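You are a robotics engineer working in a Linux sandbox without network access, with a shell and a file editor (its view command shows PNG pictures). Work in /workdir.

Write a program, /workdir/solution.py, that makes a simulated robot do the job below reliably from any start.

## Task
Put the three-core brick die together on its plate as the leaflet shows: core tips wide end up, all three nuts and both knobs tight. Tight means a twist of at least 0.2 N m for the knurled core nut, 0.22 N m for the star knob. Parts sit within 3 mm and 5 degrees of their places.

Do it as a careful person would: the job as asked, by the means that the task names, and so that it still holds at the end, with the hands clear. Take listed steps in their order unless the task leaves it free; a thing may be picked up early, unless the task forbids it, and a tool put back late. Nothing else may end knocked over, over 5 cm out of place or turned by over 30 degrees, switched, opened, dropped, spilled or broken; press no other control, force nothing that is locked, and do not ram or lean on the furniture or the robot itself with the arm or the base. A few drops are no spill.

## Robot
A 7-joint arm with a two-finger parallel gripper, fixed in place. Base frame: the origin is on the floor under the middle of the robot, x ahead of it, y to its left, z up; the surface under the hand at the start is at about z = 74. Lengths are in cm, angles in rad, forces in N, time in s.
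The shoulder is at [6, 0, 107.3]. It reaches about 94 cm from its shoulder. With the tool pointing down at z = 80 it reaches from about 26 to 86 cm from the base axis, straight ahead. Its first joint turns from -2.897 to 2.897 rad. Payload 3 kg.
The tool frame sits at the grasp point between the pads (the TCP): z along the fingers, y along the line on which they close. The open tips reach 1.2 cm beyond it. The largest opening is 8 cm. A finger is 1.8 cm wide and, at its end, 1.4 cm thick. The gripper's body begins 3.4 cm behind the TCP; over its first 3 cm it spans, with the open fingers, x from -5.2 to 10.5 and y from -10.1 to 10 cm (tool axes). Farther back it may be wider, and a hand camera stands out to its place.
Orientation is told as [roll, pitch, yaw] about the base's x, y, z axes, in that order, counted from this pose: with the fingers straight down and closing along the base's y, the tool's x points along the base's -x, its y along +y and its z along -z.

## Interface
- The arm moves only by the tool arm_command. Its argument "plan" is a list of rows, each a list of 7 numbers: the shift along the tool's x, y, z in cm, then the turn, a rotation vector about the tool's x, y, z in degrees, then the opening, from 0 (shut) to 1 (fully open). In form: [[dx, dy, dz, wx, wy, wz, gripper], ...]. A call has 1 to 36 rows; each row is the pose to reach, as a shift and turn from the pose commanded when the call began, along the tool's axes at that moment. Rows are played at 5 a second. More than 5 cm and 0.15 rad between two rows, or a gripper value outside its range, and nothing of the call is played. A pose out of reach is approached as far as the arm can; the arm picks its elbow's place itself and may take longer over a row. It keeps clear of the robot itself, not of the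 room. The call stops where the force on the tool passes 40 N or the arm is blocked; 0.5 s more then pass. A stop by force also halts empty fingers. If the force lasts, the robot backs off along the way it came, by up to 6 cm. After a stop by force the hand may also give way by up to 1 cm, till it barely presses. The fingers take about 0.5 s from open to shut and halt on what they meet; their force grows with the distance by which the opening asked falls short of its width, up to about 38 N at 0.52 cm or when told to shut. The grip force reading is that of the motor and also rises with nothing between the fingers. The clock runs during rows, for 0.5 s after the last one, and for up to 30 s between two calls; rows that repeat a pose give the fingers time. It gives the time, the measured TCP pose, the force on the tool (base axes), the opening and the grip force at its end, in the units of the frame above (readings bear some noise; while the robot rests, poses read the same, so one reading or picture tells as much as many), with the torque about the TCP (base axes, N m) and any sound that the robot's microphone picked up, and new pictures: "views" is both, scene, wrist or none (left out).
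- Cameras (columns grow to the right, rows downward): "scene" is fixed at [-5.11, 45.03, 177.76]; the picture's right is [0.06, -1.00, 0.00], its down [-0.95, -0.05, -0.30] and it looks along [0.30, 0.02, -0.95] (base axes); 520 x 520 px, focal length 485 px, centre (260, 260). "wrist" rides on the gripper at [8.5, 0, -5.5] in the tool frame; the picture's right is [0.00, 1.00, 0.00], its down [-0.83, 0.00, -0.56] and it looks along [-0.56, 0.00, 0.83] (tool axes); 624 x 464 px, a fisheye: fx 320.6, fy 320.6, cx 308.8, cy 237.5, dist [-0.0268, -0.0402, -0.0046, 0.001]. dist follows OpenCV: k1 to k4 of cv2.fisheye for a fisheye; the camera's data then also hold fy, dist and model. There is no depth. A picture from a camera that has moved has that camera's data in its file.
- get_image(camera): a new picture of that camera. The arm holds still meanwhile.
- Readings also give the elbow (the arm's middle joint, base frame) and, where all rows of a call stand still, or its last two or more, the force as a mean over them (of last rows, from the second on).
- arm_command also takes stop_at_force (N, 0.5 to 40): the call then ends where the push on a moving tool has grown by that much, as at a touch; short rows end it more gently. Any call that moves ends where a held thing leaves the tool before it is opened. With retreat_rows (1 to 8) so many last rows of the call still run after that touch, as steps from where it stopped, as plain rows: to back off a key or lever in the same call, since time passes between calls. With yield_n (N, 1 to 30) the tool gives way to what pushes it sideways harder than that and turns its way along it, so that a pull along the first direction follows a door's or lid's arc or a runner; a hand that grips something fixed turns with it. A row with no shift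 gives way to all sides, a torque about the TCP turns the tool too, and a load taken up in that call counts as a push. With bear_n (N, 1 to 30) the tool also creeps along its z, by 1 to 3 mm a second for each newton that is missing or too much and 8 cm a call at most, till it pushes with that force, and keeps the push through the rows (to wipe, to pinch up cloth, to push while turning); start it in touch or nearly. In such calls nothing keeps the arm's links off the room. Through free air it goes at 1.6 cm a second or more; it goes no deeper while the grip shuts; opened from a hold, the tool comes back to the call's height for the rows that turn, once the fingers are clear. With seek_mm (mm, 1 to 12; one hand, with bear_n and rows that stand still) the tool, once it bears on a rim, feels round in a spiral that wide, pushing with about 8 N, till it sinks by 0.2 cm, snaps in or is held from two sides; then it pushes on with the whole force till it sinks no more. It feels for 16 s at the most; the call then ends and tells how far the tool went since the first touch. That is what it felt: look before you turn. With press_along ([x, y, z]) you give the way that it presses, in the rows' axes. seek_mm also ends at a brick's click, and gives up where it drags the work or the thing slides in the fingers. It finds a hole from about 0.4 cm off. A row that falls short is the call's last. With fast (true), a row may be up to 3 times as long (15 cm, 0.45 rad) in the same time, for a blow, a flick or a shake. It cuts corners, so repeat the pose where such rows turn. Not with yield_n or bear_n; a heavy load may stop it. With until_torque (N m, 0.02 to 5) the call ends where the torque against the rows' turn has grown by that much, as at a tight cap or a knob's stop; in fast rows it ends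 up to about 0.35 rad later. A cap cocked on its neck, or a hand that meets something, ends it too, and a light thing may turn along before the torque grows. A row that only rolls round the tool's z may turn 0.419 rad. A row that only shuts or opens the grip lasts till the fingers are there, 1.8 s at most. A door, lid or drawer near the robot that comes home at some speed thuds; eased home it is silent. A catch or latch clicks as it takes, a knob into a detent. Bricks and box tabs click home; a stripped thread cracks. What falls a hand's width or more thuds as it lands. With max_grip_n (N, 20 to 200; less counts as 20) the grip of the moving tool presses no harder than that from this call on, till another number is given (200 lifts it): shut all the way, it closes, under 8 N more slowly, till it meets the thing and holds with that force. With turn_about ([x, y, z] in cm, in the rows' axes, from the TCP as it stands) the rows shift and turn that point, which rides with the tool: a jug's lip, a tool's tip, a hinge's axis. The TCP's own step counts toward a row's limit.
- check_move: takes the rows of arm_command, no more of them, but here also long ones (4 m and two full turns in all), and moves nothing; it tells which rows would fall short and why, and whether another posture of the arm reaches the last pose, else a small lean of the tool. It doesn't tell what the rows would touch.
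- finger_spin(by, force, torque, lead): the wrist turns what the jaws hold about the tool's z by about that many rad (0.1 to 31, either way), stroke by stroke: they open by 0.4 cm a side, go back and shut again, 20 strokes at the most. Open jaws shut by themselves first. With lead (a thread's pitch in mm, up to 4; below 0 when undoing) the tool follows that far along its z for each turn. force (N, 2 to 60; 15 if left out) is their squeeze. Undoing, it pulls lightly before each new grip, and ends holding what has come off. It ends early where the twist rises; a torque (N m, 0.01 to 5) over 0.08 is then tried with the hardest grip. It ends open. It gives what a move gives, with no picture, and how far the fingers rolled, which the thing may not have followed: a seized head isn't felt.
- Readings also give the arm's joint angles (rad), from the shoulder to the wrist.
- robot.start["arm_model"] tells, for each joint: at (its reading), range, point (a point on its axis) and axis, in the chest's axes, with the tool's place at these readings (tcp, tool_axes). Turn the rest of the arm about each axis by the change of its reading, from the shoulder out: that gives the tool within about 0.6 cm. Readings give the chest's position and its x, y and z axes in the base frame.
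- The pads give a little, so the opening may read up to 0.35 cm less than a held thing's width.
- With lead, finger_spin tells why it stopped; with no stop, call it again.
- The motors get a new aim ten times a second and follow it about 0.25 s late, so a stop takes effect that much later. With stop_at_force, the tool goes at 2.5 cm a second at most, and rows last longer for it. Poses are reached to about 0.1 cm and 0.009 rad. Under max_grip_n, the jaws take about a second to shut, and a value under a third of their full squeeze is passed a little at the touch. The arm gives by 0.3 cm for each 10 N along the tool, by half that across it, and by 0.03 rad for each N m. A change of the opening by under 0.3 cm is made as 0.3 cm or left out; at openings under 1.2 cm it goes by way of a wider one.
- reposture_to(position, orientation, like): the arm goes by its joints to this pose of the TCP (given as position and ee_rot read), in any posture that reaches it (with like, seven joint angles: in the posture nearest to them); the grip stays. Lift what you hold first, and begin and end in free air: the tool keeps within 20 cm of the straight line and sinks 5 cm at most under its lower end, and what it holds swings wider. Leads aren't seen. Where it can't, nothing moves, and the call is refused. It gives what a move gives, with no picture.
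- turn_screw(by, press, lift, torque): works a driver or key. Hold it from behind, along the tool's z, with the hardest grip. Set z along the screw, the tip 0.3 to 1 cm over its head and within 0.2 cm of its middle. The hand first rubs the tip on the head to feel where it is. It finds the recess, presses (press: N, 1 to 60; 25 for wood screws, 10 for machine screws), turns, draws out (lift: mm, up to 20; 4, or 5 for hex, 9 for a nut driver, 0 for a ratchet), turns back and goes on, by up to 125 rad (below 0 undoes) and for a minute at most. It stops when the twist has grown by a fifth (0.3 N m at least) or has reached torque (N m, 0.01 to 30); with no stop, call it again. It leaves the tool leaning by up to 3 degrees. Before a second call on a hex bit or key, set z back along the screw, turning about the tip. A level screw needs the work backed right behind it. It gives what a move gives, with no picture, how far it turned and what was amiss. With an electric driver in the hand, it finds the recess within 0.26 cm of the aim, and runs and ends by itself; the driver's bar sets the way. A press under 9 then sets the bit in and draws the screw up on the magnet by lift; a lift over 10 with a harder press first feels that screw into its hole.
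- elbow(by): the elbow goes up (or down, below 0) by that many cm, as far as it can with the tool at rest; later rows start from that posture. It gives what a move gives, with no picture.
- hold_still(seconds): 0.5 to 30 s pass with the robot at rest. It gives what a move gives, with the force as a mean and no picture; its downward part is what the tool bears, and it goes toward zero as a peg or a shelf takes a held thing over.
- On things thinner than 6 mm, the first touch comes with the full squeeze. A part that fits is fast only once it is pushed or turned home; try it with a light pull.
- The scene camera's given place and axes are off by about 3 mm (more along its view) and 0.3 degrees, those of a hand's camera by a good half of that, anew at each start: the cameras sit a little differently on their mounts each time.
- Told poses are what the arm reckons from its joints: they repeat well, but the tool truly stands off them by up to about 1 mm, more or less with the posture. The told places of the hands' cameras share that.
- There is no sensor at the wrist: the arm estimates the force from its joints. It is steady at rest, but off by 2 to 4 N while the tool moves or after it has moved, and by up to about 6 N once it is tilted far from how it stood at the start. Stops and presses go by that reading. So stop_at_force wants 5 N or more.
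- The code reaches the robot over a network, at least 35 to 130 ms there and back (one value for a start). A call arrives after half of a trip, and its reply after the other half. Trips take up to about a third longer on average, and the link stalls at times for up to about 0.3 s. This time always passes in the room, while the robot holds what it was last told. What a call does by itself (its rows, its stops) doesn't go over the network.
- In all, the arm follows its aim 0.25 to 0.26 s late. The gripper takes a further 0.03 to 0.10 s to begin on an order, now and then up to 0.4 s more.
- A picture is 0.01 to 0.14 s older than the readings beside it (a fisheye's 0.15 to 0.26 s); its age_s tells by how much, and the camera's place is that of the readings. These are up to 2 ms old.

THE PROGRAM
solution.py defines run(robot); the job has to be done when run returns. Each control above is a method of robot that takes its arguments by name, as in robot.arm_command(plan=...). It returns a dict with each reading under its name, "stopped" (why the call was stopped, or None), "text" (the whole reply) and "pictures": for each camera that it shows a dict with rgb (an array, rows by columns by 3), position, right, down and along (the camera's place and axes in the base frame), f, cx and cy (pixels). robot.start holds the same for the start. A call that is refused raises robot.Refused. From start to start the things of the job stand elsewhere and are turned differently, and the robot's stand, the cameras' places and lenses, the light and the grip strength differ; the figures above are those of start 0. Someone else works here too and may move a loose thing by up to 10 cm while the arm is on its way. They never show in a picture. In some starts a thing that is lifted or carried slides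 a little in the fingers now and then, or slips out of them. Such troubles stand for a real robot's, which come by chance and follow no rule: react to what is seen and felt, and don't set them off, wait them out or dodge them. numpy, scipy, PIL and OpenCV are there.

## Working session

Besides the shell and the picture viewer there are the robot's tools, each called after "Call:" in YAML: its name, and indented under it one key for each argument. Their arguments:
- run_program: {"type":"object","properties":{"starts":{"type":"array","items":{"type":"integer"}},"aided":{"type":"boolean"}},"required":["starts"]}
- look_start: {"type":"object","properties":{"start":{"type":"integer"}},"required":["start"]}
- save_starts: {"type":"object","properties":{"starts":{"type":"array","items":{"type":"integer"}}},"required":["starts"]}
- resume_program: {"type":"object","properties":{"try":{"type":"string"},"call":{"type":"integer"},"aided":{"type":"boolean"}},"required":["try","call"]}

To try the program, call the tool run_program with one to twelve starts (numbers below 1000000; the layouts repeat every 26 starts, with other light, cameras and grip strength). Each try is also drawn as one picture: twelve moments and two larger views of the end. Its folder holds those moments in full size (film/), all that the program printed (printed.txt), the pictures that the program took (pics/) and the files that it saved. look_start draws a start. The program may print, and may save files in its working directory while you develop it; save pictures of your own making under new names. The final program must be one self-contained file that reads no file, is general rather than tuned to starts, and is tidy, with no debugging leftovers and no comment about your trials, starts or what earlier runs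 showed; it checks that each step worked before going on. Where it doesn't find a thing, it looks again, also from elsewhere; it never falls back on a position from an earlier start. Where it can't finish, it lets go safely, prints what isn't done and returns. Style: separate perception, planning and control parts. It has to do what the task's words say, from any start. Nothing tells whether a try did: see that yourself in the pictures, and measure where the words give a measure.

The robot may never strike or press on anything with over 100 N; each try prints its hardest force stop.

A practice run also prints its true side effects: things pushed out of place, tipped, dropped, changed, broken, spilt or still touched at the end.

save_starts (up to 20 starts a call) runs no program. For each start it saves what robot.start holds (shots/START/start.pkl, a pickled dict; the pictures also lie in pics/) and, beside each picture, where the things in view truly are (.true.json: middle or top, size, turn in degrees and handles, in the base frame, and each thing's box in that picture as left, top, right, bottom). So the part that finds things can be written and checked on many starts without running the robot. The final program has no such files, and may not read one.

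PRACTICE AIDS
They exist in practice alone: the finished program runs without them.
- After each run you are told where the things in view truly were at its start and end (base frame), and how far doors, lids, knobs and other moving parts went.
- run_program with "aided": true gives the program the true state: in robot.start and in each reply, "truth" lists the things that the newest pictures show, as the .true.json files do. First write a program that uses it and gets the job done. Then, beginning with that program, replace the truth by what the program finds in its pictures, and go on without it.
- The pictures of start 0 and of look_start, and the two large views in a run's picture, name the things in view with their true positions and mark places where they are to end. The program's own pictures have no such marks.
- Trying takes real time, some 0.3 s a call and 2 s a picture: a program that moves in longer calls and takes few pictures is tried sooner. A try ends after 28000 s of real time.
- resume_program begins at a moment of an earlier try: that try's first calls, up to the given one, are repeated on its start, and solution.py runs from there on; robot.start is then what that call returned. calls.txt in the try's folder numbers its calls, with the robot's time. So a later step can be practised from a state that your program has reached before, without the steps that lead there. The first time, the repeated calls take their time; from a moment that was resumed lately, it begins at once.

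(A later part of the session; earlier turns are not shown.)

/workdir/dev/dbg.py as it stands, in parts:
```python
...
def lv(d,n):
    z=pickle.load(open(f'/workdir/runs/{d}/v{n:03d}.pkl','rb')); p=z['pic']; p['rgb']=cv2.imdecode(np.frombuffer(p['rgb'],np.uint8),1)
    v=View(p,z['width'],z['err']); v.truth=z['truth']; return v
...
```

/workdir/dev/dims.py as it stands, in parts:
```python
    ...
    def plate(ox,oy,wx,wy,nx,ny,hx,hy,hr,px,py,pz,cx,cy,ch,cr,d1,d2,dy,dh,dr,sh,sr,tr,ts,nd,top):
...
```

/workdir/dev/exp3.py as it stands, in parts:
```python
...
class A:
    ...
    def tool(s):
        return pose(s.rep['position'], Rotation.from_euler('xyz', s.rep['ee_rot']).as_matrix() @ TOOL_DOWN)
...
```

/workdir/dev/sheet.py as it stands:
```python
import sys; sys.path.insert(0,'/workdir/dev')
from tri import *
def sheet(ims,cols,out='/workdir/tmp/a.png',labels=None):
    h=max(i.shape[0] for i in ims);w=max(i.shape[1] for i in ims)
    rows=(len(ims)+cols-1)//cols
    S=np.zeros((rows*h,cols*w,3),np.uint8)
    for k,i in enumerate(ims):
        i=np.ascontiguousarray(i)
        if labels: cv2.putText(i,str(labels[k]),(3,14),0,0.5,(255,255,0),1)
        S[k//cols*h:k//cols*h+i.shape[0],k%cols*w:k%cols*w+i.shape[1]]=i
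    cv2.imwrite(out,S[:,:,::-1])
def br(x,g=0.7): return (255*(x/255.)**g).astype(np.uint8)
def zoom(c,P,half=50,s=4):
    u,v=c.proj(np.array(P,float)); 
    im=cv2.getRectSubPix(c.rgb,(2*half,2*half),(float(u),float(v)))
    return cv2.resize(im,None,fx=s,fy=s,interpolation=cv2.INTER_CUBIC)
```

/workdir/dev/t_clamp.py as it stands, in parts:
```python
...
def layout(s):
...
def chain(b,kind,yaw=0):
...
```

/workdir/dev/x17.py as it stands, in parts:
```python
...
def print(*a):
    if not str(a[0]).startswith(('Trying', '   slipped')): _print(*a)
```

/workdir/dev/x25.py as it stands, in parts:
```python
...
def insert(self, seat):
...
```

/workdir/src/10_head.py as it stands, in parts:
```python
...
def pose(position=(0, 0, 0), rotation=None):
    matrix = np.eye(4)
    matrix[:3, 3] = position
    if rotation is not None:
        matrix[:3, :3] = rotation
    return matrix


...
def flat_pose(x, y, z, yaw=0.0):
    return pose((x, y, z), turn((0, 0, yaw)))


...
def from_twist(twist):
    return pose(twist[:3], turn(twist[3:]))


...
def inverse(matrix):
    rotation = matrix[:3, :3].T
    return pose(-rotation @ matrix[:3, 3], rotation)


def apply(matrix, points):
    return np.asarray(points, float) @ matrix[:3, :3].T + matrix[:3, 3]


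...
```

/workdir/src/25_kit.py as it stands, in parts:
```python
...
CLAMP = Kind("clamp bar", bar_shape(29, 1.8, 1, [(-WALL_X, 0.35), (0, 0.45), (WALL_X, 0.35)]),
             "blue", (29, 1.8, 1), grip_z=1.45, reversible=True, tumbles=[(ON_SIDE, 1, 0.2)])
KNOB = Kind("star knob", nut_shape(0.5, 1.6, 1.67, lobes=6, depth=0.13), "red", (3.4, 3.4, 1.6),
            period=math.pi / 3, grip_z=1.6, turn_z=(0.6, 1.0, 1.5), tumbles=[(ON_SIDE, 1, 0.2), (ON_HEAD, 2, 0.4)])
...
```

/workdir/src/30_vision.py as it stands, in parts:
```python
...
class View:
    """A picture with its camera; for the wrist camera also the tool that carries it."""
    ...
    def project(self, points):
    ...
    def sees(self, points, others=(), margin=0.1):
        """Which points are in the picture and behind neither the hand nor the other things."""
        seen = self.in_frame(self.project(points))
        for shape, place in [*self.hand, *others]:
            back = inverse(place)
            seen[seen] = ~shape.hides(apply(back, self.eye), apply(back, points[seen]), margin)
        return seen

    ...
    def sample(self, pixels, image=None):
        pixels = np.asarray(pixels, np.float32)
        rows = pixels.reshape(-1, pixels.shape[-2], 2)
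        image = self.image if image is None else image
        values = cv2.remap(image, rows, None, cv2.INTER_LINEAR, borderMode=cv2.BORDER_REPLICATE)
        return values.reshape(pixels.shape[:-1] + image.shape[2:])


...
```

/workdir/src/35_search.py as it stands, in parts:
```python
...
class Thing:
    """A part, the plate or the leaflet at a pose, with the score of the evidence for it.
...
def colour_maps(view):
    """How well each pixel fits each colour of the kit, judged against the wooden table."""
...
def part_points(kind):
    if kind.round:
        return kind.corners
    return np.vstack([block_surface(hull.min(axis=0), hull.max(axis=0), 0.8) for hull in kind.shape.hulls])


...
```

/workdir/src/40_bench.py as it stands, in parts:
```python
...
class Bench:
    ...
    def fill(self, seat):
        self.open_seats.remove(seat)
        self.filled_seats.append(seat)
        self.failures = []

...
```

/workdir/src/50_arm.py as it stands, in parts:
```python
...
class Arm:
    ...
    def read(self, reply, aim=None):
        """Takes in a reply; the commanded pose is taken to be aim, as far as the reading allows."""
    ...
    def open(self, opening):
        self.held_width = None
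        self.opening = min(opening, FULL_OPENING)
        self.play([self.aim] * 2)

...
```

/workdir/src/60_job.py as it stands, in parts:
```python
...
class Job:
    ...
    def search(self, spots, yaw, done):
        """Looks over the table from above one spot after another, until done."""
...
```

```bash
cd /workdir; cat src/45_plan.py; cat dev/x25.py; cat dev/t_front.py
```

```text
# =============================================================================
# Planning: reach, clearance, grips and routes
# =============================================================================

SHOULDER = np.array([6.0, 0.0, 107.3])
SHORTEST_SPAN, LONGEST_SPAN = 21.9, 71.9
WRIST_LENGTH, WRIST_OFFSET = 20.7, 8.8
FOOT_RADIUS, NEAREST_REACH = 16.5, 31.0
HAND_ENDS = np.array([(10.6, 0, -4.7), (10.6, 0, -9), (0, 10.1, -3.4), (0, -10.1, -3.4)])
WRIST_RANGE = (-1.75, 3.3)
FULL_OPENING = 8.0
HEADROOM, FINGER_CLEARANCE = 1.2, 0.35
LOOK_HEIGHT = 7.0
ROW_TURN = 0.13
PUSH_GAP = 0.5


def bearing(place):
    return azimuth(place - SHOULDER)


def wrist_turn(tool):
    """The hand's yaw counted from the arm's own direction."""
    middle = sum(WRIST_RANGE) / 2
    return middle + wrap(hand_angles(tool)[0] - bearing(tool[:3, 3]) - middle)


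def arm_span(tool):
    """The distance from the shoulder to the wrist."""
    axis = tool[:3, 2]
    inward = SHOULDER - (tool[:3, 3] - WRIST_LENGTH * axis)
    return np.linalg.norm(inward - WRIST_OFFSET * unit(inward - (inward @ axis) * axis))


def too_near(tool):
    """Whether the elbow cannot fold far enough for this pose, or the hand would meet the arm's foot."""
    nearest = min(distance(end, SHOULDER) for end in apply(tool, HAND_ENDS))
    return arm_span(tool) < SHORTEST_SPAN or nearest < FOOT_RADIUS


def not_too_near(tool):
    while too_near(tool):
        tool = shifted(tool, 0.2 * heading(bearing(tool[:3, 3])))
    return tool


def not_too_far(tool):
    while arm_span(tool) > LONGEST_SPAN - 1:
        tool = shifted(tool, -0.2 * heading(bearing(tool[:3, 3])))
    return tool


def spare_reach(tool):
    """By how much the arm could still stretch at this pose; negative where it is out of reach."""
    place, axis = tool[:3, 3], tool[:3, 2]
    radius, outward = distance(place, SHOULDER), axis @ heading(bearing(place))
    if not WRIST_RANGE[0] < wrist_turn(tool) < WRIST_RANGE[1] or outward > radius / 110:
        return -1.0
    return -1.0 if too_near(raised(tool, 1.5)) else LONGEST_SPAN - arm_span(tool)


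def within_reach(place, farthest):
    """The nearest place that is neither too close to the arm's foot nor beyond farthest."""
    radius = np.clip(distance(place, SHOULDER), NEAREST_REACH, farthest)
    return np.r_[(SHOULDER + radius * heading(bearing(place)))[:2], place[2]]


class Relief:
    """The height of whatever stands on the table, each thing grown sideways by a margin."""
    CELL, HALF = 0.2, 110.0

    def __init__(self, models, margin, floor=TABLE_Z):
        side = int(2 * self.HALF / self.CELL)
        self.heights = np.full((side, side), floor, np.float32)
        hulls = [apply(place, hull) for shape, place in models for hull in shape.hulls]
        for hull in sorted(hulls, key=lambda hull: hull[:, 2].max()):
            cv2.fillConvexPoly(self.heights, cv2.convexHull(self.cells(hull)), max(floor, hull[:, 2].max()))
        disc = cv2.getStructuringElement(cv2.MORPH_ELLIPSE, (2 * round(margin / self.CELL) + 1,) * 2)
        self.heights = cv2.dilate(self.heights, disc)

    def cells(self, points):
        cells = np.round((points[:, :2] + self.HALF) / self.CELL)
        return cells.clip(0, len(self.heights) - 1).astype(np.int32)

    def clearance(self, points):
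        columns, rows = self.cells(points).T
        return float((points[:, 2] - self.heights[rows, columns]).min())


HAND_BODY = np.vstack([block_surface(low, high, step) for low, high, step in (
    ((-1.9, -10.1, -5.4), (1.9, 10.1, -3.4), 0.7), ((-3.0, -10.4, -11), (3.0, 10.4, -5.4), 1.5),
    ((-5.3, -1.9, -9), (0, 1.9, -4.5), 0.7), ((0, -2, -9), (7.5, 2, -5.3), 0.7),
    ((7.5, -2, -9), (10.6, 2, -4.7), 0.7), ((-6, -6, -26), (6, 6, -11), 3.0))])


@lru_cache(maxsize=32)
def hand_points(opening):
    return np.vstack([HAND_BODY] + [block_surface(*block, 0.5) for block in finger_blocks(opening)])


LEANS = np.arange(-80, 126) / 100
UPS_IN_TOOL = np.c_[np.sin(LEANS), 0 * LEANS, -np.cos(LEANS)]
HAND_DEPTHS = -(hand_points(0) @ UPS_IN_TOOL.T).min(axis=0)


@dataclass
class Landing:
    """How to put a held part down: the hand's lean and height, and the regrips to get it upright."""
    lean: float
    height: float
    regrips: int
    cost: float


@dataclass
class Grip:
    """A way to take a part, which then has to be put down and taken again regrips times."""
    thing: Thing
    tool: np.ndarray
    opening: float
    width: float
    regrips: int
    cost: float


@dataclass
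class Push:
    """A way to bring a part to the pose outcome with the finger tips, which go from tool to end."""
    thing: Thing
    tool: np.ndarray
    opening: float
    end: np.ndarray
    outcome: np.ndarray


def settle_in_jaws(kind, in_hand):
    """How a part lies once the jaws have shut on it: square to the pads and midway between them."""
    across = np.abs(in_hand[1, :3]).argmax()
    if across < 2 and (kind.round or kind is BRIDGE):
        axis, keep = in_hand[:3, 2], (1, 0, 1)
    else:
        axis, keep = in_hand[:3, across], (0, 1, 0)
    normal = np.cross(axis, unit(axis * keep))
    settled = pose(rotation=turn(unit(normal) * math.asin(np.linalg.norm(normal)))) @ in_hand
    return shifted(settled, -apply(settled, kind.middle) * (0, 1, 0))


def plan_landing(kind, in_hand):
    """The lean of the hand that leaves a held part on the table as near to upright as may be."""
    depths = -(apply(in_hand, kind.corners) @ UPS_IN_TOOL.T).min(axis=0)
    drops = (HAND_DEPTHS + 0.15 - depths).clip(0)
    tilts = kind.angles_to_rests(UPS_IN_TOOL @ in_hand[:3, :3])
    unsafe = (tilts > [rest.settle for rest in kind.rests]) | (drops > 0.35)[:, None]
    regrips = [rest.regrips for rest in kind.rests] + 4 * unsafe
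    costs = 8 * tilts + (np.abs(LEANS) + 5 * drops)[:, None]
    i, j = np.unravel_index((costs + 20 * regrips).argmin(), costs.shape)
    return Landing(LEANS[i], depths[i] + drops[i], regrips[i, j], costs[i, j])


def jaw_lines(thing):
    """How the jaws can span a part: their direction, its width there, and the heights in it to grip at."""
    kind, rest, axes = thing.kind, thing.rest, thing.pose[:3, :3].T
    heights = (kind.grip_z,) if rest is kind.upright else kind.turn_z
    if kind is BRIDGE:
        return [(axes[0], ROD_WIDTH, heights)]
    if kind.round and not rest.lying:
        return [(heading(bearing(thing.place) + k * math.pi / 12), kind.size[0], heights) for k in range(12)]
    sideways = unit(np.cross(axes[2], (0, 0, 1))) if kind.round else axes[1]
    lines = [(sideways, kind.size[1], heights), (axes[2], kind.size[2], (kind.middle[2],))]
    return [line for line in lines if abs(line[0][2]) < (0.3 if kind.round else 0.72)]


def grip_poses(thing):
    """Tool poses that would grip the part: with its width, their awkwardness, and if it can be mounted so."""
    kind, upright, level = thing.kind, thing.rest is thing.kind.upright, thing.pose[2, 2] > 0.999
    leans = (0, 0.15, -0.15, 0.3, -0.3, 0.45, 0.6) if upright else np.arange(-5, 13) / 10
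    slides = (0,) if kind.round or kind is BRIDGE else (0, 2.5, -2.5, 4.5, -4.5)
    rolls = (0, 0.2, -0.2, 0.35, -0.35, 0.45, -0.45) if upright and kind in (SHORT_LINER, LONG_LINER) else (0,)
    for across, width, heights in jaw_lines(thing):
        for side, z, lean, roll, slide in product((-1, 1), heights, leans, rolls, slides):
            yaw = azimuth(across) + side * math.pi / 2
            tool = hand_pose(apply(thing.pose, (slide, 0, z)), yaw, lean, roll)
            direct = level and not lean and not roll and abs(slide) <= (0 if kind is CLAMP else 2.5)
            yield tool, width, 3 * abs(lean) + 8 * abs(roll) + 0.5 * abs(slide), direct


def window_poses(thing, plate_yaw):
    """Like grip_poses, but askew and off-centre: just good enough to lift a small part out of the plate."""
    corners = apply(thing.pose, thing.kind.corners)
    for skew in (0, 0.15, -0.15, 0.3, -0.3):
        along, across = heading(plate_yaw + skew), heading(plate_yaw + skew + math.pi / 2)
        spread = (corners - thing.place) @ along
        middle = thing.place + along * (spread.min() + spread.max()) / 2 + (0, 0, 0.2 * (not thing.rest.lying))
        for side, lean, roll, aside, rise in product((-1, 1), np.arange(-4, 6) / 10, (0, 0.2, -0.2),
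                                                     (0, 0.35, -0.35, 0.7, -0.7), (0.4, 0.7, 1.0)):
            tool = hand_pose(middle + aside * across + (0, 0, rise), azimuth(side * across), lean, roll)
            yield tool, np.ptp(spread), 3 * abs(lean) + 8 * abs(roll) + 4 * abs(aside) + 4 * rise, False


def shallow_poses(thing):
    """Like grip_poses, but with the finger tips only and at every slant: for a part that is hemmed in."""
    slides = (0,) if thing.kind.round else (0, 1.2, -1.2, 2.5, -2.5, 4, -4)
    for across, width, _ in jaw_lines(thing):
        for side, depth, lean, roll, slide in product((-1, 1), (0.3, -0.3), np.arange(-3, 4) * 0.15,
                                                      np.arange(-4, 5) / 10, slides):
            place = thing.place + slide * thing.pose[:3, 0] + (0, 0, thing.rest.size[2] / 2 - depth)
            tool = hand_pose(place, azimuth(across) + side * math.pi / 2, lean, roll)
            yield tool, width, 3 * abs(lean) + 8 * abs(roll) + 0.7 * abs(slide) - 2 * depth, False


def plan_grips(bench, thing, hand_yaw, without=None, last_resort=False):
    """The grips on a part that the arm can reach and that touch nothing else, best first."""
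    kind, others = thing.kind, bench.models(without=without or thing)
    snug, roomy = (Relief(others, margin, floor=0) for margin in (0.25, 0.9))
    itself = Relief([thing.model], 0.25, floor=0)
    highest_lift = 0.5 if thing.rest is kind.upright else 1.0
    poses = list(grip_poses(thing))
    if kind.round and overlap(thing, bench.plate):
        poses += window_poses(thing, yaw_of(bench.plate.pose))
    if last_resort and kind not in (BRIDGE, CLAMP):
        poses += shallow_poses(thing)
    grips = []
    for tool, width, cost, direct in poses:
        lift = max(0.0, TABLE_Z + FINGER_CLEARANCE - apply(tool, hand_points(width + 2.2))[:, 2].min())
        tool = raised(tool, lift)
        spare = spare_reach(tool)
        if spare < 0.3 or lift > highest_lift or itself.clearance(apply(tool, HAND_BODY)) < 0.3:
            continue
        gap = next((gap for gap in (2.2, 1.0) if snug.clearance(apply(tool, hand_points(width + gap))) > 0.15), 0)
        if not gap:
            continue
        landing = None if direct else plan_landing(kind, settle_in_jaws(kind, inverse(tool) @ thing.pose))
        regrips = 0 if direct else 1 + landing.regrips
        sight = np.linspace(thing.place, apply(raised(tool, LOOK_HEIGHT), CAMERA_MOUNT[:3, 3]), 40)
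        cost += 0 if direct else 6 * regrips - 3 + landing.cost + lift + 8 * (regrips > thing.rest.regrips)
        cost += 1.0 * (roomy.clearance(apply(tool, hand_points(width + gap))) < 0.6) + 0.5 * (gap < 2)
        cost += 1.5 * (snug.clearance(sight) < 0) + max(0, 1.5 - spare) + 3 * bench.failures_like(tool)
        cost += 0.15 * abs(wrist_turn(tool)) + 0.4 * abs(wrap(hand_angles(tool)[0] - hand_yaw))
        if regrips <= thing.rest.regrips + 1:
            grips.append(Grip(thing, tool, width + gap, width, regrips, cost))
    return sorted(grips, key=lambda grip: grip.cost)


def best_grip(bench, thing, hand_yaw):
    grips = plan_grips(bench, thing, hand_yaw)
    if not grips or bench.failures_like(grips[0].tool):
        grips = plan_grips(bench, thing, hand_yaw, last_resort=True)
    return grips[0] if grips else None


def is_handy(bench, thing, without=None, spare_regrips=0):
    """Whether a part can be gripped where it lies, with no regrip just to get it somewhere else."""
    return any(grip.regrips <= thing.rest.regrips + spare_regrips for grip in plan_grips(bench, thing, 0, without))


def push_starts(thing, way, heights):
    """Tool poses a little behind a part, with their openings, from which to push it along way."""
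    kind, size = thing.kind, thing.rest.size
    broadside = not kind.round and abs(way @ thing.footing[:3, 1]) > 0.5
    opening = 6.0 if broadside else 0.4 * size[0] * kind.round
    swings = np.radians((0, 180) if opening else (0, 180, 90, -90, 60, -60, 120, -120))
    slides = (0, 2.5, -2.5) if broadside and kind is CLAMP else (0,)
    for slide, swing, height, lean in product(slides, swings, heights, (0, 0.2, -0.2, 0.35)):
        ahead, aside = abs(math.cos(swing)), abs(math.sin(swing))
        behind = (size[1] if broadside else max(size[:2])) / 2 + PUSH_GAP + 0.9 * ahead + 1.45 * aside
        place = apply(thing.footing, (slide, 0, height + 0.8 * abs(lean))) - behind * way
        if lean * ahead < 0.25:
            yield hand_pose(place, azimuth(way) + swing, lean), opening


def find_push(bench, relief, thing, starts, stroke, outcome):
    """A push by this stroke from the first of the starts at which it touches nothing else, or None."""
    shifts = np.linspace(0, 1, 2 + int(2 * np.linalg.norm(stroke)))[:, None] * stroke
    for start, opening in starts:
        hand = apply(start, hand_points(opening))
        if all(relief.clearance(hand + shift) > 0.3 and spare_reach(shifted(start, shift)) > 0.3
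               for shift in shifts) and not bench.failures_like(start):
            return Push(thing, start, opening, shifted(start, stroke), outcome)
    return None


def plan_sliding(bench, thing, spare_regrips):
    """The shortest push that brings a cramped part to where it is handy."""
    kind, part = thing.kind, apply(thing.pose, part_points(thing.kind))
    for_hand, for_part = (Relief(bench.models(without=thing), margin, floor=0) for margin in (0.25, 0))
    sides = 12 if kind.round else 4
    for length, side in product((3, 6, 10, 14, 18), range(sides)):
        way = heading(yaw_of(thing.footing) + 2 * math.pi * side / sides)
        pushed = Thing(kind, shifted(thing.pose, length * way))
        free = all(for_part.clearance(part + step * way) > -0.1 for step in range(1, length + 1))
        heights = (1.5, 3.2) if thing.rest.size[2] > 2.5 and side % 2 == 0 else (1.5,)
        if free and bench.on_open_table(pushed):
            starts = push_starts(thing, way, heights)
            push = find_push(bench, for_hand, thing, starts, (length + PUSH_GAP) * way, pushed.pose)
            if push and is_handy(bench, pushed, thing, spare_regrips):
                return push
    return None


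def plan_toppling(bench, thing):
    """A rising push on the top of a bar that stands on edge, which lays it flat; to a free side if it can."""
    kind, relief = thing.kind, Relief(bench.models(without=thing), 0.25, floor=0)
    ways = [side * thing.footing[:3, 1] for side in (-1, 1)]
    pushes = [find_push(bench, relief, thing, push_starts(thing, way, [kind.size[1] + above]), 2 * way + (0, 0, rise),
                        shifted(thing.footing, sum(kind.size[1:]) / 2 * way))
              for above, rise in ((0.4, 1.0), (0.65, 0.5)) for way in ways]
    return max(filter(None, pushes), key=lambda push: relief.clearance(apply(push.outcome, part_points(kind))),
               default=None)


def plan_ploughing(bench, thing):
    """A stroke from a bar's end to its middle, a finger on either side, to shove away a bar that lies against it."""
    kind, footing = thing.kind, thing.footing
    relief = Relief(bench.fixtures() + [other.model for other in bench.loose if other.kind is not kind], 0.25, floor=0)
    behind, opening = kind.size[0] / 2 + 2.5, thing.rest.size[1] + 1.4
    for swing, lean, side in product((0, math.pi), (0, 0.2, -0.2), (-1, 1)):
        way = side * footing[:3, 0]
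        start = hand_pose(footing[:3, 3] - behind * way + (0, 0, 1.5 + 0.8 * abs(lean)), yaw_of(footing) + swing, lean)
        shoved = Thing(kind, shifted(thing.pose, behind * way))
        if bench.on_open_table(shoved) and relief.clearance(apply(shoved.pose, part_points(kind))) > -0.1:
            push = find_push(bench, relief, thing, [(start, opening)], (behind + 1.5) * way, thing.pose)
            if push:
                return push
    return None


def is_urgent(bench, thing):
    """Whether a part is on the die, or beside it where others of its kind would shut it in."""
    return thing.score > 0.65 and bench.over_plate(thing.place, (2, 10, 0) if thing.kind is SHORT_LINER else 0)


def plan_handling(bench, things, hand_yaw):
    """The best grip on any of these parts, or a push where that serves better; None if there is neither.

    Two clamp bars that lie against each other are hard to make out and to grip. So the one nearer to the
    plate is taken first, lest the other be carried over it, and after two misses they are parted.
    """
    bars = [thing for thing in things if thing.kind is CLAMP]
    partings = filter(None, (plan_ploughing(bench, bar) for bar in bars if bench.wanted(CLAMP) > 1))
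    topplings = filter(None, (plan_toppling(bench, bar) for bar in bars if bar.rest.lying))
    for push in chain(partings if bench.misses >= 2 else (), topplings):
        return push

    def cost(grip):
        thing = grip.thing
        doubt = 8 * max(0, 0.7 - thing.score) + 8 * (thing.score < DOUBTFUL_SCORE)
        nearness = max(0, 25 - abs(apply(inverse(bench.plate.pose), thing.place)[1]))
        priority = 25 * is_urgent(bench, thing) + 0.5 * nearness * (thing in bars and not grip.regrips)
        return grip.cost + doubt - priority + 0.02 * distance(thing.place, SHOULDER)

    grip = min(filter(None, (best_grip(bench, thing, hand_yaw) for thing in things)), key=cost, default=None)
    if grip is None or grip.regrips and grip.thing.kind is CLAMP:
        for spare_regrips in (0,) if grip else (0, 1):
            pushes = list(filter(None, (plan_sliding(bench, thing, spare_regrips) for thing in things)))
            if pushes:
                return min(pushes, key=lambda push: distance(push.tool[:3, 3], push.end[:3, 3]))
    return grip or next(partings, None)


def free_places(bench, kind, in_hand, tool):
    """Tool poses that leave a held part on a free place, nearest first, each with the part as it will lie."""
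    landing = plan_landing(kind, in_hand)
    relief = Relief(bench.models(), 1.4)
    hand, part = hand_points(kind.size[1] + 2), apply(in_hand, part_points(kind))
    turns = [wrist_turn(tool) if abs(landing.lean) < 0.3 else 0, 1.5, 0, -1.2, 2.8]
    steps = np.arange(-80, 81, 2.0)
    for step in sorted(product(steps, steps), key=lambda step: math.hypot(*step)):
        place = np.r_[tool[:2, 3] + step, TABLE_Z + landing.height]
        if not NEAREST_REACH + 1 < distance(place, SHOULDER) < 77:
            continue
        for turn_of_wrist in turns:
            put = hand_pose(place, bearing(place) + turn_of_wrist, landing.lean)
            if relief.clearance(apply(put, part)) < -0.05 or relief.clearance(apply(put, hand)) < 0:
                continue
            tilted = Thing(kind, put @ in_hand)
            thing = Thing(kind, tilted.footing @ tilted.rest.pose, 1.0)
            if spare_reach(put) > 1.5 and not bench.failures_like(put) and bench.on_open_table(thing):
                yield put, thing


def plan_putting_down(bench, kind, in_hand, tool):
    """The nearest free place where a held part will be handy, or else the nearest of all."""
    places = list(islice(free_places(bench, kind, in_hand, tool), 400))
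    return next((place for place in places if is_handy(bench, place[1])), places[0] if places else None)


def plan_mounting(bench, seat, in_hand, hand_yaw):
    """The seat's pose on the plate, turned so that the hand holds the part there with ease."""
    spins = np.arange(24) * math.pi / 12 if seat.kind.round else (0, math.pi)
    away = yaw_of(bench.plate.pose) + math.pi / 2

    def cost(place):
        tool = bench.plate.pose @ place @ inverse(in_hand)
        yaw = hand_angles(tool)[0]
        return 10 * (spare_reach(tool) < 0) + abs(wrap(yaw - away)) + 0.3 * abs(wrap(yaw - hand_yaw))

    return min((seat.pose @ flat_pose(0, 0, 0, spin) for spin in spins), key=cost)


def turned_like(home, kind, held):
    """A part's pose on its seat, turned as near to the held part's as its symmetry allows."""
    yaw = yaw_of(inverse(home) @ held)
    return home @ flat_pose(0, 0, 0, yaw if kind.round else yaw - wrap(yaw, math.pi))


def way_in(seat, plate, home, in_hand):
    """Tool poses from above a seat's guides down to a little past where the part stops."""
    straight = [(0, seat.guide + 0.4), (0, seat.thread - (0.25 if seat.thread else 0.1))]
    return [shifted(home, plate[:3, :3] @ (x, 0, z)) @ inverse(in_hand)
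            for x, z in (seat.detour if len(seat.detour) else straight)]


def plan_route(start, start_turn, goal, body, relief, step):
    """Tool poses that go up, across as low as the relief allows for the body's points, and down."""
    first, last = hand_angles(start), hand_angles(goal)
    first[0] = bearing(start[:3, 3]) + start_turn
    last[0] = bearing(goal[:3, 3]) + wrist_turn(goal)
    span, swing = np.linalg.norm(goal[:3, 3] - start[:3, 3]), np.linalg.norm(last - first)
    count = math.ceil(1.4 * max(span / step, swing / ROW_TURN, 0.5))
    shares = (1 - np.cos(np.linspace(0, math.pi, count + 1))) / 2
    poses = []
    for share in shares:
        place, angles = start[:3, 3] + share * (goal[:3, 3] - start[:3, 3]), first + share * (last - first)
        between = not_too_far(hand_pose(within_reach(place, math.inf), *angles))
        poses.append(between if 0 < share < 1 else hand_pose(place, *angles))
    level = np.array([p[2, 3] for p in poses])
    needed = level + [HEADROOM - relief.clearance(apply(p, body)) for p in poses]
    needed = (needed - (span + 10 * swing) * np.abs(shares[:, None] - shares)).max(axis=1)
    needed = np.minimum(np.maximum.accumulate(needed), np.maximum.accumulate(needed[::-1])[::-1])
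    poses = [raised(p, lift) for p, lift in zip(poses, (needed - level).clip(0))]
    return [poses[0], *poses, poses[-1], goal]



_LIMIT = [1e9]
_look = Arm.look
def look(self):
    if self.reply['time'] > _LIMIT[0] and not self.held_width: _LIMIT[0] = 1e9; raise Stuck('test time')
    return _look(self)
Arm.look = look
def bars(job):
    P = inverse(job.bench.plate.pose)
    return [(apply(P, t['centre']).round(1).tolist(), round(t['yaw'] - math.degrees(yaw_of(job.bench.plate.pose))) % 180, t['tilt']) for t in job.arm.reply.get('truth', []) if t['name'] == 'clamp bar']
_push, _take = Job.push, Job.take
def push(self, p):
    P = inverse(self.bench.plate.pose)
    print('  push', self.arm.reply['time'], (P @ p.tool)[:3, 3], (P @ p.end)[:3, 3], p.opening, 'thing', apply(P, p.thing.place), bars(self)); _push(self, p)
def take(self, g, v):
    if g.thing.kind is CLAMP: print('  take', self.arm.reply['time'], apply(inverse(self.bench.plate.pose), g.thing.place), CLAMP.rests.index(g.thing.rest), g.regrips, bars(self))
    _take(self, g, v)
Job.push, Job.take = push, take
_DROPS, _RNG = [0], [None]
_insert = Job.insert
def insert(self, seat):
    arm, bench, rng = self.arm, self.bench, _RNG[0]
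    if seat.kind is CLAMP and _DROPS[0] > 0:
        _DROPS[0] -= 1
        home = bench.plate.pose @ plan_mounting(bench, seat, self.in_hand, arm.yaw)
        goal = raised(way_in(seat, bench.plate.pose, home, self.in_hand)[0], HEADROOM - 0.4)
        body = np.vstack([hand_points(arm.width), apply(self.in_hand, part_points(self.held))])
        route = plan_route(arm.aim, arm.wrist_turn, goal, body, Relief(bench.models(), 1.5, TABLE_Z + bench.tallest_loose() - 0.6), 1.2)
        k = int(rng.integers(3, len(route) - 1))
        arm.move(route[:k], 1.56)
        arm.held_width = None; arm.opening = arm.width + 0.8
        arm.move([arm.aim] + route[k:k + 2] + [route[min(k + 1, len(route) - 1)]] * 2, 1.56)
        arm.look(); print('DROP', k, len(route), arm.reply['time'], bars(self))
        raise Slipped('dropped for the test')
    return _insert(self, seat)
Job.insert = insert
def x_work(self):
    self.survey()
    b, arm = self.bench, self.arm
    _RNG[0] = np.random.default_rng(int(1000 * b.plate.pose[0, 3]))
    first = [s for s in b.open_seats if s.kind in (BRIDGE, SHORT_LINER, LONG_LINER, CLAMP)]
    b.open_seats = first + [s for s in b.open_seats if s not in first]
    for s in first[:7]: self.mount(s)
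    _LIMIT[0] = arm.reply['time'] + 520
    for s, n in zip(first[7:], (2, 1)):
        _DROPS[0] = n
        self.mount(s); print('mounted', arm.reply['time'], bars(self))
Job.work = x_work
import sys,time; sys.path.insert(0,'/workdir/dev')
from t_clamp import *
rng=np.random.default_rng(int(sys.argv[1])); bad=n=0
for s in map(int,sys.argv[3:]):
    for rep in range(int(sys.argv[2])):
        b,th=layout(s)
        b.loose=[t for t in th if t.kind is KNOB]
        for seat in list(b.open_seats):
            if seat.kind not in (CLAMP,KNOB): b.fill(seat)
        if rep%2: b.fill(b.open_seats[0])
        while True:
            x,y,a=rng.uniform(-5,5),rng.uniform(-15,-10),rng.normal(0,0.2)
            c=Thing(CLAMP,b.plate.pose@flat_pose(x,y,0,a),1.0)
            if Relief(b.models(),0.1).clearance(apply(c.pose,part_points(CLAMP)))>-0.1: break
        b.loose.append(c); t=time.time()
        o,ok=chain(b,CLAMP); bad+=not ok; n+=1
        print(s,rep%2,'%.1f %.1f %.2f'%(x,y,a),o,'%.0fs'%(time.time()-t),flush=True)
print('bad',bad,n)
```

```bash
cd /workdir; cat dev/devtail.py | head -70; cat dev/t_clamp.py | head -40; ls runs/044_start5 | head -8; nproc; for d in runs/042_*; do tail -1 $d/calls.txt | cut -c1-60; done
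```

```text
import pickle
np.set_printoptions(precision=2, suppress=True, linewidth=200)
_LOG, _N = [], [0]
def note(*a):
    line = ' '.join(str(x) for x in a)
    with open('log.txt', 'a') as f: f.write(line + '\n')
    if 'slipped at' in line: print(line)
def tw(m):
    return '[' + ' '.join('%.0f' % v for v in to_twist(m) * [100, 100, 100, 1000, 1000, 1000]) + ']'
def keep(view, arm):
    _N[0] += 1
    pic = dict(arm.reply['pictures']['wrist']); pic['rgb'] = cv2.imencode('.png', pic['rgb'])[1].tobytes()
    pickle.dump({'pic': pic, 'width': arm.width, 'err': arm.mount_error, 'truth': arm.reply.get('truth')}, open('v%03d.pkl' % _N[0], 'wb'))
    note('      (v%03d)' % _N[0])
    if _N[0] > 260: raise Stuck('dev cap')
def dev_skip(job):
    pass
def dev_hook(job, plan):
    pass
def dev_tight(job, kind, home):
    pass
_travel = Job.try_to_travel
def _noted(self, goal):
    r = _travel(self, goal)
    q = self.arm.joints
    if abs(q[2]) > 0.7 or abs(q[4]) > 1.3 or q[5] < -0.1: note('      posture', q)
    return r
Job.try_to_travel = _noted
import sys,time; sys.path.insert(0,'/workdir/dev')
from dbg import *
def layout(s):
    f=f'/workdir/tmp/plate{s}.pkl'
    if not os.path.exists(f):
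        z=pickle.load(open(f'/workdir/shots/{s}/start.pkl','rb')); sc=View(z['pictures']['scene'])
        p=detect(sc,[PLATE],sc.on_level(sc.centre,TABLE_Z),35)[0]
        behind=p.pose[:3,1]@heading(bearing(p.place))>0
        pickle.dump(p.footing@flat_pose(0,0,0,0 if behind else math.pi),open(f,'wb'))
    P=pickle.load(open(f,'rb')); T={}
    for f in glob.glob(f'/workdir/shots/{s}/pics/*.true.json'):
        for t in json.load(open(f))['things']: T[t['name'],tuple(t['centre'])]=t
    K={k.name:k for k in PARTS}
    th=[Thing(K[NM.get(t['name'],t['name'])],flat_pose(*t['centre'][:2],74,math.radians(t['yaw'])),1.0) for t in T.values() if NM.get(t['name'],t['name']) in K]
    b=Bench(Thing(PLATE,P),Thing(LEAFLET,P@flat_pose(0,21,0))); b.table=cv2.convexHull(np.array(apply(P,[(x,y,0) for x in(-50,50) for y in(-32,25)])[:,:2],np.float32))[:,0]
    return b,th
def chain(b,kind,yaw=0):
    out=''
    for step in range(6):
        g=plan_handling(b,b.of_kind(kind),yaw)
        if g is None: return out+' NONE',False
        th=g.thing; yaw=hand_angles(g.tool)[0]
        if isinstance(g,Push):
            d=g.end[:3,3]-g.tool[:3,3]; th.pose=g.outcome; out+=' PUSH%.0f(l%.2f r%.0f)'%(np.linalg.norm(d),hand_angles(g.tool)[1],distance(g.tool[:3,3],SHOULDER)); continue
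        b.loose.remove(th); out+=' G%d(r%.0f)'%(g.regrips,distance(g.tool[:3,3],SHOULDER))
        if not g.regrips: return out,True
        r=plan_putting_down(b,kind,settle_in_jaws(kind,inverse(g.tool)@th.pose),g.tool)
        if r is None: return out+' NOSPOT',False
        b.loose.append(r[1])
    return out+' LOOP',False
if __name__=='__main__':
  rng=np.random.default_rng(0)
  for s in map(int,sys.argv[2:]):
    for rep in range(int(sys.argv[1])):
        try: b,th=layout(s)
        except IndexError: print(s,'no plate'); break
        b.loose=[t for t in th if t.kind in (CLAMP,KNOB)]
        for seat in list(b.open_seats):
            if seat.kind not in (CLAMP,KNOB): b.fill(seat)
        if not b.of_kind(CLAMP): break
calls.txt
film
film.png
log.txt
pics
printed.txt
solution.py
v001.pkl
2
747 2692.3 s arm_command
529 1894.5 s arm_command
849 2713.1 s arm_command
500 1915.0 s arm_command
454 1668.4 s arm_command
668 2785.3 s arm_command
498 1879.2 s arm_command
479 1890.0 s arm_command
472 1778.6 s arm_command
595 2448.0 s arm_command
441 1663.9 s arm_command
483 1801.5 s arm_command
```

```bash
cd /workdir; sed -n 1,110p src/30_vision.py; grep -n "plate " runs/044_start13/log.txt | head -3; cat runs/044_start13/printed.txt | tail -12 | cut -c1-250
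```

```text
# =============================================================================
# Perception: pictures and edge fitting
# =============================================================================

CAMERA_MOUNT = pose((8.505, 0.0, -5.375), turn((0, -0.5978, 0)) @ turn((0, 0, math.pi / 2)))
FISHEYE_LIMIT = 1.0


class View:
    """A picture with its camera; for the wrist camera also the tool that carries it."""

    def __init__(self, picture, opening=None, mount_error=None):
        self.rgb = picture["rgb"]
        self.focal = np.array([picture["f"], picture.get("fy", picture["f"])])
        self.centre = np.array([picture["cx"], picture["cy"]])
        self.dist = picture.get("dist")
        axes = np.array([picture["right"], picture["down"], picture["along"]], float).T
        self.told = pose(picture["position"], Rotation.from_matrix(axes).as_matrix())
        self.tool = None if opening is None else self.told @ inverse(CAMERA_MOUNT)
        self.hand = [] if opening is None else [(hand_shape(opening), self.tool)]
        self.image = cv2.GaussianBlur(self.rgb.astype(np.float32), (0, 0), 0.6)
        self.correct(np.zeros(6) if mount_error is None else mount_error)

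    def correct(self, mount_error):
        self.pose = self.told @ from_twist(mount_error)
        self.eye = self.pose[:3, 3]

    def _stretch(self, angle):
        square = angle * angle
        k = self.dist
        return 1 + square * (k[0] + square * (k[1] + square * (k[2] + square * k[3])))

    def project(self, points):
        local = (np.asarray(points, float) - self.eye) @ self.pose[:3, :3]
        if self.dist is None:
            scale = 1 / np.maximum(local[..., 2], 1e-3)
        else:
            radius = np.hypot(local[..., 0], local[..., 1]) + 1e-9
            angle = np.arctan2(radius, local[..., 2]).clip(max=1.3)
            scale = angle * self._stretch(angle) / radius
        return local[..., :2] * scale[..., None] * self.focal + self.centre

    def rays(self, pixels):
        plane = (np.asarray(pixels, float) - self.centre) / self.focal
        radius = np.linalg.norm(plane, axis=-1, keepdims=True) + 1e-9
        if self.dist is None:
            angle = np.arctan(radius)
        else:
            angle = radius
            for _ in range(12):
                angle = (radius / self._stretch(angle)).clip(max=1.3)
        local = np.concatenate([plane / radius * np.sin(angle), np.cos(angle)], axis=-1)
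        return local @ self.pose[:3, :3].T

    def in_frame(self, pixels, border=4):
        size = np.array(self.rgb.shape[1::-1])
        inside = ((pixels > border) & (pixels < size - 1 - border)).all(axis=-1)
        if self.dist is not None:
            radius = np.linalg.norm(pixels - self.centre, axis=-1)
            inside &= radius < FISHEYE_LIMIT * self._stretch(FISHEYE_LIMIT) * self.focal[0] - border
        return inside

    def sees(self, points, others=(), margin=0.1):
        """Which points are in the picture and behind neither the hand nor the other things."""
        seen = self.in_frame(self.project(points))
        for shape, place in [*self.hand, *others]:
            back = inverse(place)
            seen[seen] = ~shape.hides(apply(back, self.eye), apply(back, points[seen]), margin)
        return seen

    def on_level(self, pixels, z):
        """Where the rays of these pixels come down to the height z."""
        rays = self.rays(pixels)
        return self.eye + rays * (z - self.eye[2]) / rays[..., 2:].clip(max=-0.05)

    def clear_pixels(self, others, floor):
        """A mask of the pixels that show the floor level, not the hand or one of the others."""
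        rows, columns = self.rgb.shape[:2]
        pixels = np.stack(np.meshgrid(np.arange(1.5, columns, 4), np.arange(1.5, rows, 4)), axis=-1)
        seen = self.sees(self.on_level(pixels.reshape(-1, 2), floor), others, margin=0.0)
        return cv2.resize(seen.reshape(pixels.shape[:2]).astype(np.float32), (columns, rows)) > 0.5

    def sample(self, pixels, image=None):
        pixels = np.asarray(pixels, np.float32)
        rows = pixels.reshape(-1, pixels.shape[-2], 2)
        image = self.image if image is None else image
        values = cv2.remap(image, rows, None, cv2.INTER_LINEAR, borderMode=cv2.BORDER_REPLICATE)
        return values.reshape(pixels.shape[:-1] + image.shape[2:])


@dataclass
class Edges:
    """Model edge points in one view, with the picture's edges that were found beside them."""
    view: View
    local: np.ndarray
    pixels: np.ndarray
    normals: np.ndarray
    offsets: np.ndarray = None
    strength: np.ndarray = None

    def misses(self, place):
        """The distances in pixels to the found edges, and their slopes by the points' shifts."""
        world = apply(place, self.local)
        pixels = self.view.project(world)
        slopes = [((self.view.project(world + 0.01 * axis) - pixels) * self.normals).sum(1) / 0.01
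                  for axis in np.eye(3)]
        return ((pixels - self.pixels) * self.normals).sum(1) - self.offsets, np.array(slopes).T


def visible_edges(view, shape, place, others=()):
2:plate 0.8494997620582581 [31.05 52.21 75.  ]
8:leaflet [-550 1919 0 -0 0 12] mount [-0.01 -0.07 -0.1   0.    0.    0.  ] plate [30.9273 52.1004 73.9978 -0.0 -0.0001 -0.7869]
23:      plate 0.90 420 [0 4 2 1 -0 0]
Trying again at the clamp bar: dropped for the test.
   slipped at 449.1 [25.78 46.93 83.58] plate frame [ 0.03 -7.3   9.58]
  take 477.7 [ 0.05 -6.91  4.89] 0 0 [([-5.7, -13.0, 0.5], 179, 0), ([0.1, -10.7, 0.5], 179, 180)]
Trying again at the clamp bar: the part is not on its seat.
   slipped at 501.4 [26.07 47.26 87.6 ] plate frame [ 0.   -6.86 13.6 ]
  take 530.4 [ 0.07 -6.98  5.1 ] 0 0 [([-5.7, -13.0, 0.5], 179, 0), ([0.1, -10.7, 0.5], 179, 180)]
Trying again at the clamp bar: the part slipped out of the fingers.
   slipped at 541.5 [26.   47.17 80.54] plate frame [ 0.01 -6.97  6.54]
  push 582.4 [ 10.78 -13.42   1.66] [ -3.71 -13.09   1.66] 0.0 thing [ -5.66 -13.05   0.53] [([-5.7, -13.0, 0.5], 179, 0), ([0.1, -10.7, 0.5], 179, 180)]
  take 608.4 [-19.55 -12.68   0.53] 0 0 [([-19.6, -12.7, 0.5], 179, 0), ([0.1, -10.7, 0.5], 179, 180)]
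mounted 632.4 [([-0.0, -6.9, 5.7], 0, 0), ([0.1, -10.7, 0.5], 179, 180)]
Stopped: no clamp bar was found that can be gripped. Not mounted: clamp bar, core sleeve, core sleeve, core sleeve, core tip, core tip, core tip, core nut, core nut, core nut, star knob, star knob.
```

```bash
cd /workdir; cat dev/dbg.py | head -30; cat > tmp/t_ph.py <<'E'
import sys,re; sys.path.insert(0,'/workdir/dev')
from dbg import *
def load(f):
    z=pickle.load(open(f,'rb')); p=dict(z['pic']); p['rgb']=cv2.imdecode(np.frombuffer(p['rgb'],np.uint8),1)
    return View(p,z['width'],z['err']),z['truth']
def blue(view,place):
    pts=apply(place,part_points(CLAMP)); pts=pts[view.sees(pts)]
    return float(view.sample(view.project(pts),colour_maps(view)['blue']).mean()) if len(pts) else -1
for d in sorted(glob.glob('runs/044_start*')):
    L=open(d+'/log.txt').read().split('\n')
    m=re.search(r'plate \[([^\]]*)\]$',[l for l in L if l.startswith('leaflet')][0]); P=from_twist(np.array(m.group(1).split(),float))
    on=False;out=[];side=-1;n=0
    for l in L:
        if l.startswith('clamp bar'): on=True; side=-1 if '-7' in l.split(']')[0] else 1
        m=re.search(r'\(v(\d+)\)',l)
        if m: v=m.group(1)
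        m=re.search(r'sits (\S+) \d+ \[(.*)\]',l)
        if m and on and float(m.group(1))>0.5 and n<4:
            t=np.array(m.group(2).split(),float)/[100,100,100,1000,1000,1000]
            view,_=load(f'{d}/v{v}.pkl'); n+=1
            out.append('%s z%.2f b%.2f'%(m.group(1),t[2],blue(view,P@flat_pose(0,7*side,5.2)@from_twist(t))))
    print(d,out,flush=True)
E
time python tmp/t_ph.py
```

```text
import sys,glob,pickle,json,os
sys.path.insert(0,'/workdir/dev')
from sheet import sheet, br
_src=''.join(open(f).read() for f in sorted(glob.glob('/workdir/src/[0-9]*.py')))
exec(compile(_src,'sol','exec'),globals())
np.set_printoptions(precision=3,suppress=True,linewidth=170)
def ld(f,err=None):
    z=pickle.load(open(f,'rb')); return View(z['reply']['pictures']['wrist'],z['last']['gripper_width'],err)
def overlay(view,matches,s=2,box=None,g=0.7):
    im=cv2.resize(br(view.rgb,g),None,fx=s,fy=s,interpolation=cv2.INTER_CUBIC)
    for e in matches:
        if e.view is not view: continue
        for k,p in enumerate(e.pixels):
            ok=e.offsets is None or (abs(e.offsets[k])<1 and e.strength[k]>0.5)
            q=np.round(((p+.5)*s-.5)*16).astype(int)
            cv2.circle(im,tuple(int(v) for v in q),16,(0,255,0) if ok else (255,0,255),-1,cv2.LINE_AA,4)
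    if box is not None:
        x0,y0,x1,y1=[int(max(0,v)*s) for v in box]; im=im[y0:y1,x0:x1]
    return im
def crop(view,matches,P,half=60,s=3,g=0.7):
    u,v=view.project(np.array(P,float)); u=min(max(u,half),view.rgb.shape[1]-half); v=min(max(v,half),view.rgb.shape[0]-half)
    return overlay(view,matches,s,(int(u)-half,int(v)-half,int(u)+half,int(v)+half),g)
def note(*a): print(*a)
def tw(m): return '[' + ' '.join('%.0f' % v for v in to_twist(m) * [100, 100, 100, 1000, 1000, 1000]) + ']'
def lv(d,n):
    z=pickle.load(open(f'/workdir/runs/{d}/v{n:03d}.pkl','rb')); p=z['pic']; p['rgb']=cv2.imdecode(np.frombuffer(p['rgb'],np.uint8),1)
    v=View(p,z['width'],z['err']); v.truth=z['truth']; return v
NM={'knurled core nut':'core nut'}
def plate_of(d):
    for l in open(f'/workdir/runs/{d}/log.txt'):
runs/044_start0 []
runs/044_start13 []
runs/044_start14 []
runs/044_start15 []
runs/044_start17 []
runs/044_start18 []
runs/044_start20 []
runs/044_start24 []
runs/044_start3 []
runs/044_start5 []
runs/044_start6 []
runs/044_start7 []
real	0m0.765s
user	0m0.647s
sys	0m0.136s
```

```bash
cd /workdir; cat > tmp/t_f2.py <<'E'
import sys,time; sys.path.insert(0,'/workdir/dev')
from t_clamp import *
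for s in map(int,sys.argv[1:]):
    for y in (-10.7,-12.0):
        b,th=layout(s)
        b.loose=[t for t in th if t.kind is KNOB]
        for seat in list(b.open_seats):
            if seat.kind not in (CLAMP,KNOB): b.fill(seat)
        b.fill(b.open_seats[0])
        c=Thing(CLAMP,b.plate.pose@flat_pose(0.1,y,0,0.0),1.0)
        b.loose.append(c); t=time.time()
        o,ok=chain(b,CLAMP)
        print(s,y,o,'%.0fs'%(time.time()-t),flush=True)
E
timeout 100 python tmp/t_f2.py 13 20 5 7 15 0
```

```text
13 -10.7  PUSH15(l0.20 r56) PUSH6(l0.20 r49) G0(r44) 1s
13 -12.0  PUSH19(l-0.20 r55) G0(r43) 1s
20 -10.7  PUSH14(l0.20 r51) PUSH6(l0.20 r45) G0(r45) 1s
20 -12.0  PUSH14(l-0.20 r50) PUSH7(l-0.20 r44) G0(r44) 1s
5 -10.7  PUSH15(l0.20 r57) PUSH7(l0.20 r51) G0(r49) 1s
5 -12.0  PUSH14(l-0.20 r56) PUSH7(l-0.20 r50) G0(r48) 1s
7 -10.7  PUSH14(l0.20 r55) PUSH6(l0.20 r50) G0(r50) 1s
7 -12.0  PUSH14(l-0.20 r54) PUSH7(l-0.20 r49) G0(r48) 1s
15 -10.7  PUSH14(l0.20 r51) PUSH6(l0.20 r45) G0(r45) 1s
15 -12.0  PUSH18(l-0.20 r43) G0(r50) 1s
0 -10.7  PUSH14(l0.20 r58) PUSH6(l0.20 r51) G0(r49) 1s
0 -12.0  PUSH14(l-0.20 r56) PUSH6(l-0.20 r50) G0(r48) 1s
```

```bash
cd /workdir; cat > tmp/t_ph.py <<'E'
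import sys,re; sys.path.insert(0,'/workdir/dev')
from dbg import *
def blue(view,place):
    pts=apply(place,part_points(CLAMP)); pts=pts[view.sees(pts)]
    return float(view.sample(view.project(pts),colour_maps(view)['blue']).mean()) if len(pts) else -1
for d in sorted(glob.glob('runs/044_start*')):
    L=open(d+'/log.txt').read().split('\n')
    m=re.search(r'plate \[([^\]]*)\]$',[l for l in L if l.startswith('leaflet')][0]); P=from_twist(np.array(m.group(1).split(),float))
    on=False;out=[];n=0
    for l in L:
        if 'dropped for' in l: on=True
        m=re.search(r'\(v(\d+)\)',l)
        if m: v=int(m.group(1))
        m=re.search(r'sits (\S+) \d+ \[(.*)\]',l)
        if m and on and float(m.group(1))>0.42 and n<6:
            t=np.array(m.group(2).split(),float)/[100,100,100,1000,1000,1000]
            view=lv(d[5:],v); n+=1
            side=np.sign(apply(inverse(P),view.tool[:3,3])[1])
            out.append('%s z%.2f b%.2f'%(m.group(1),t[2],blue(view,P@flat_pose(0,7*side,5.2)@from_twist(t))))
    print(d,out,flush=True)
E
time python tmp/t_ph.py; grep -n "on die" runs/044_start*/log.txt | cut -c1-170 | head -30
```

```text
runs/044_start0 ['0.92 z-0.01 b0.80', '0.97 z0.06 b0.67', '0.97 z0.03 b0.78']
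runs/044_start13 ['0.84 z-0.83 b0.00', '0.63 z-0.62 b0.00', '0.45 z-0.51 b0.00', '0.89 z0.01 b0.72']
runs/044_start14 ['0.89 z0.00 b0.80', '0.88 z0.08 b0.69']
runs/044_start15 ['0.79 z-0.76 b0.00', '0.80 z-0.78 b0.00', '0.76 z-0.76 b0.00', '0.62 z-0.48 b0.00', '0.58 z-0.39 b0.00', '0.81 z-0.81 b0.00']
runs/044_start17 ['1.00 z0.04 b0.78', '0.96 z0.06 b0.70']
runs/044_start18 ['0.95 z0.04 b0.72', '0.97 z0.08 b0.75']
runs/044_start20 ['0.50 z-0.65 b0.00', '0.99 z0.11 b0.71']
runs/044_start24 ['0.54 z-0.53 b0.00', '0.63 z1.27 b0.79', '0.88 z1.48 b0.87', '0.80 z1.21 b0.87', '0.88 z0.03 b0.72']
runs/044_start3 ['0.93 z0.04 b0.66', '0.95 z0.04 b0.70']
runs/044_start5 ['0.76 z-0.71 b0.00', '0.74 z-0.71 b0.00', '0.59 z-0.54 b0.00', '0.77 z-0.70 b0.00', '0.58 z-0.53 b0.00', '0.76 z-0.72 b0.00']
runs/044_start6 ['0.98 z0.07 b0.68', '0.97 z0.07 b0.69']
runs/044_start7 ['0.76 z-0.73 b0.00', '0.74 z-0.76 b0.00', '0.75 z-0.76 b0.00', '0.77 z-0.76 b0.00', '0.43 z0.01 b0.00', '0.78 z-0.78 b0.00']
runs/044_start0/log.txt:194:      on die [(0.19, 187, '[-193 180 594 -40 40 -197]'), (0.18, 222, '[-214 190 597 -24 23 -2]'), (0.17, 210, '[-83 89 590 -18 29 -204]')]
runs/044_start13/log.txt:222:      on die [(0.67, 188, '[87 -133 346 149 21 2]'), (0.64, 185, '[-107 -137 368 149 -17 -1]'), (0.6, 244, '[-102 -178 466 130 -14 -0]')]
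runs/044_start14/log.txt:136:      on die [(0.98, 244, '[-44 191 6 -160 -6 25]'), (0.62, 237, '[-263 83 467 -163 -472 65]'), (0.6, 242, '[-126 217 43 83 -57 36]')]
runs/044_start14/log.txt:196:      on die [(0.75, 204, '[-172 110 233 -224 -223 -16]'), (0.74, 203, '[-152 115 222 -146 -231 -7]'), (0.74, 204, '[-144 114 217 -143 -232 -
runs/044_start17/log.txt:206:      on die [(1.0, 131, '[144 200 234 -3 -5 -194]'), (0.82, 169, '[230 188 234 48 10 -194]'), (0.75, 179, '[55 222 236 50 15 -194]')]
runs/044_start18/log.txt:135:      on die [(0.61, 244, '[132 138 264 -126 181 -6]'), (0.58, 244, '[-183 13 492 -200 7 -3]'), (0.56, 233, '[-193 7 645 128 17 -8]')]
runs/044_start18/log.txt:166:      on die [(0.77, 236, '[125 114 251 -97 75 15]'), (0.76, 236, '[125 114 252 -98 74 15]'), (0.67, 230, '[45 112 252 -106 48 18]')]
runs/044_start20/log.txt:134:      on die [(0.58, 244, '[11 -16 514 -231 27 -2]'), (0.57, 244, '[78 -11 532 -247 13 0]'), (0.56, 244, '[-161 -11 536 -246 15 0]')]
runs/044_start24/log.txt:163:      on die [(0.56, 207, '[-153 147 413 -147 -153 13]'), (0.56, 243, '[0 181 473 -128 34 -1]'), (0.56, 244, '[116 185 492 -130 28 0]')]
runs/044_start24/log.txt:222:      on die [(0.62, 231, '[187 158 344 -114 -17 -22]'), (0.61, 240, '[179 170 439 -125 -151 -15]'), (0.56, 227, '[-181 162 310 -126 53 -26]'
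runs/044_start3/log.txt:140:      on die [(0.99, 246, '[158 127 -1 -138 -2 1]'), (0.75, 244, '[74 116 -38 -197 5 0]'), (0.68, 244, '[-189 -121 617 -300 19 -3]')]
real	0m2.564s
user	0m2.552s
sys	0m0.248s
```

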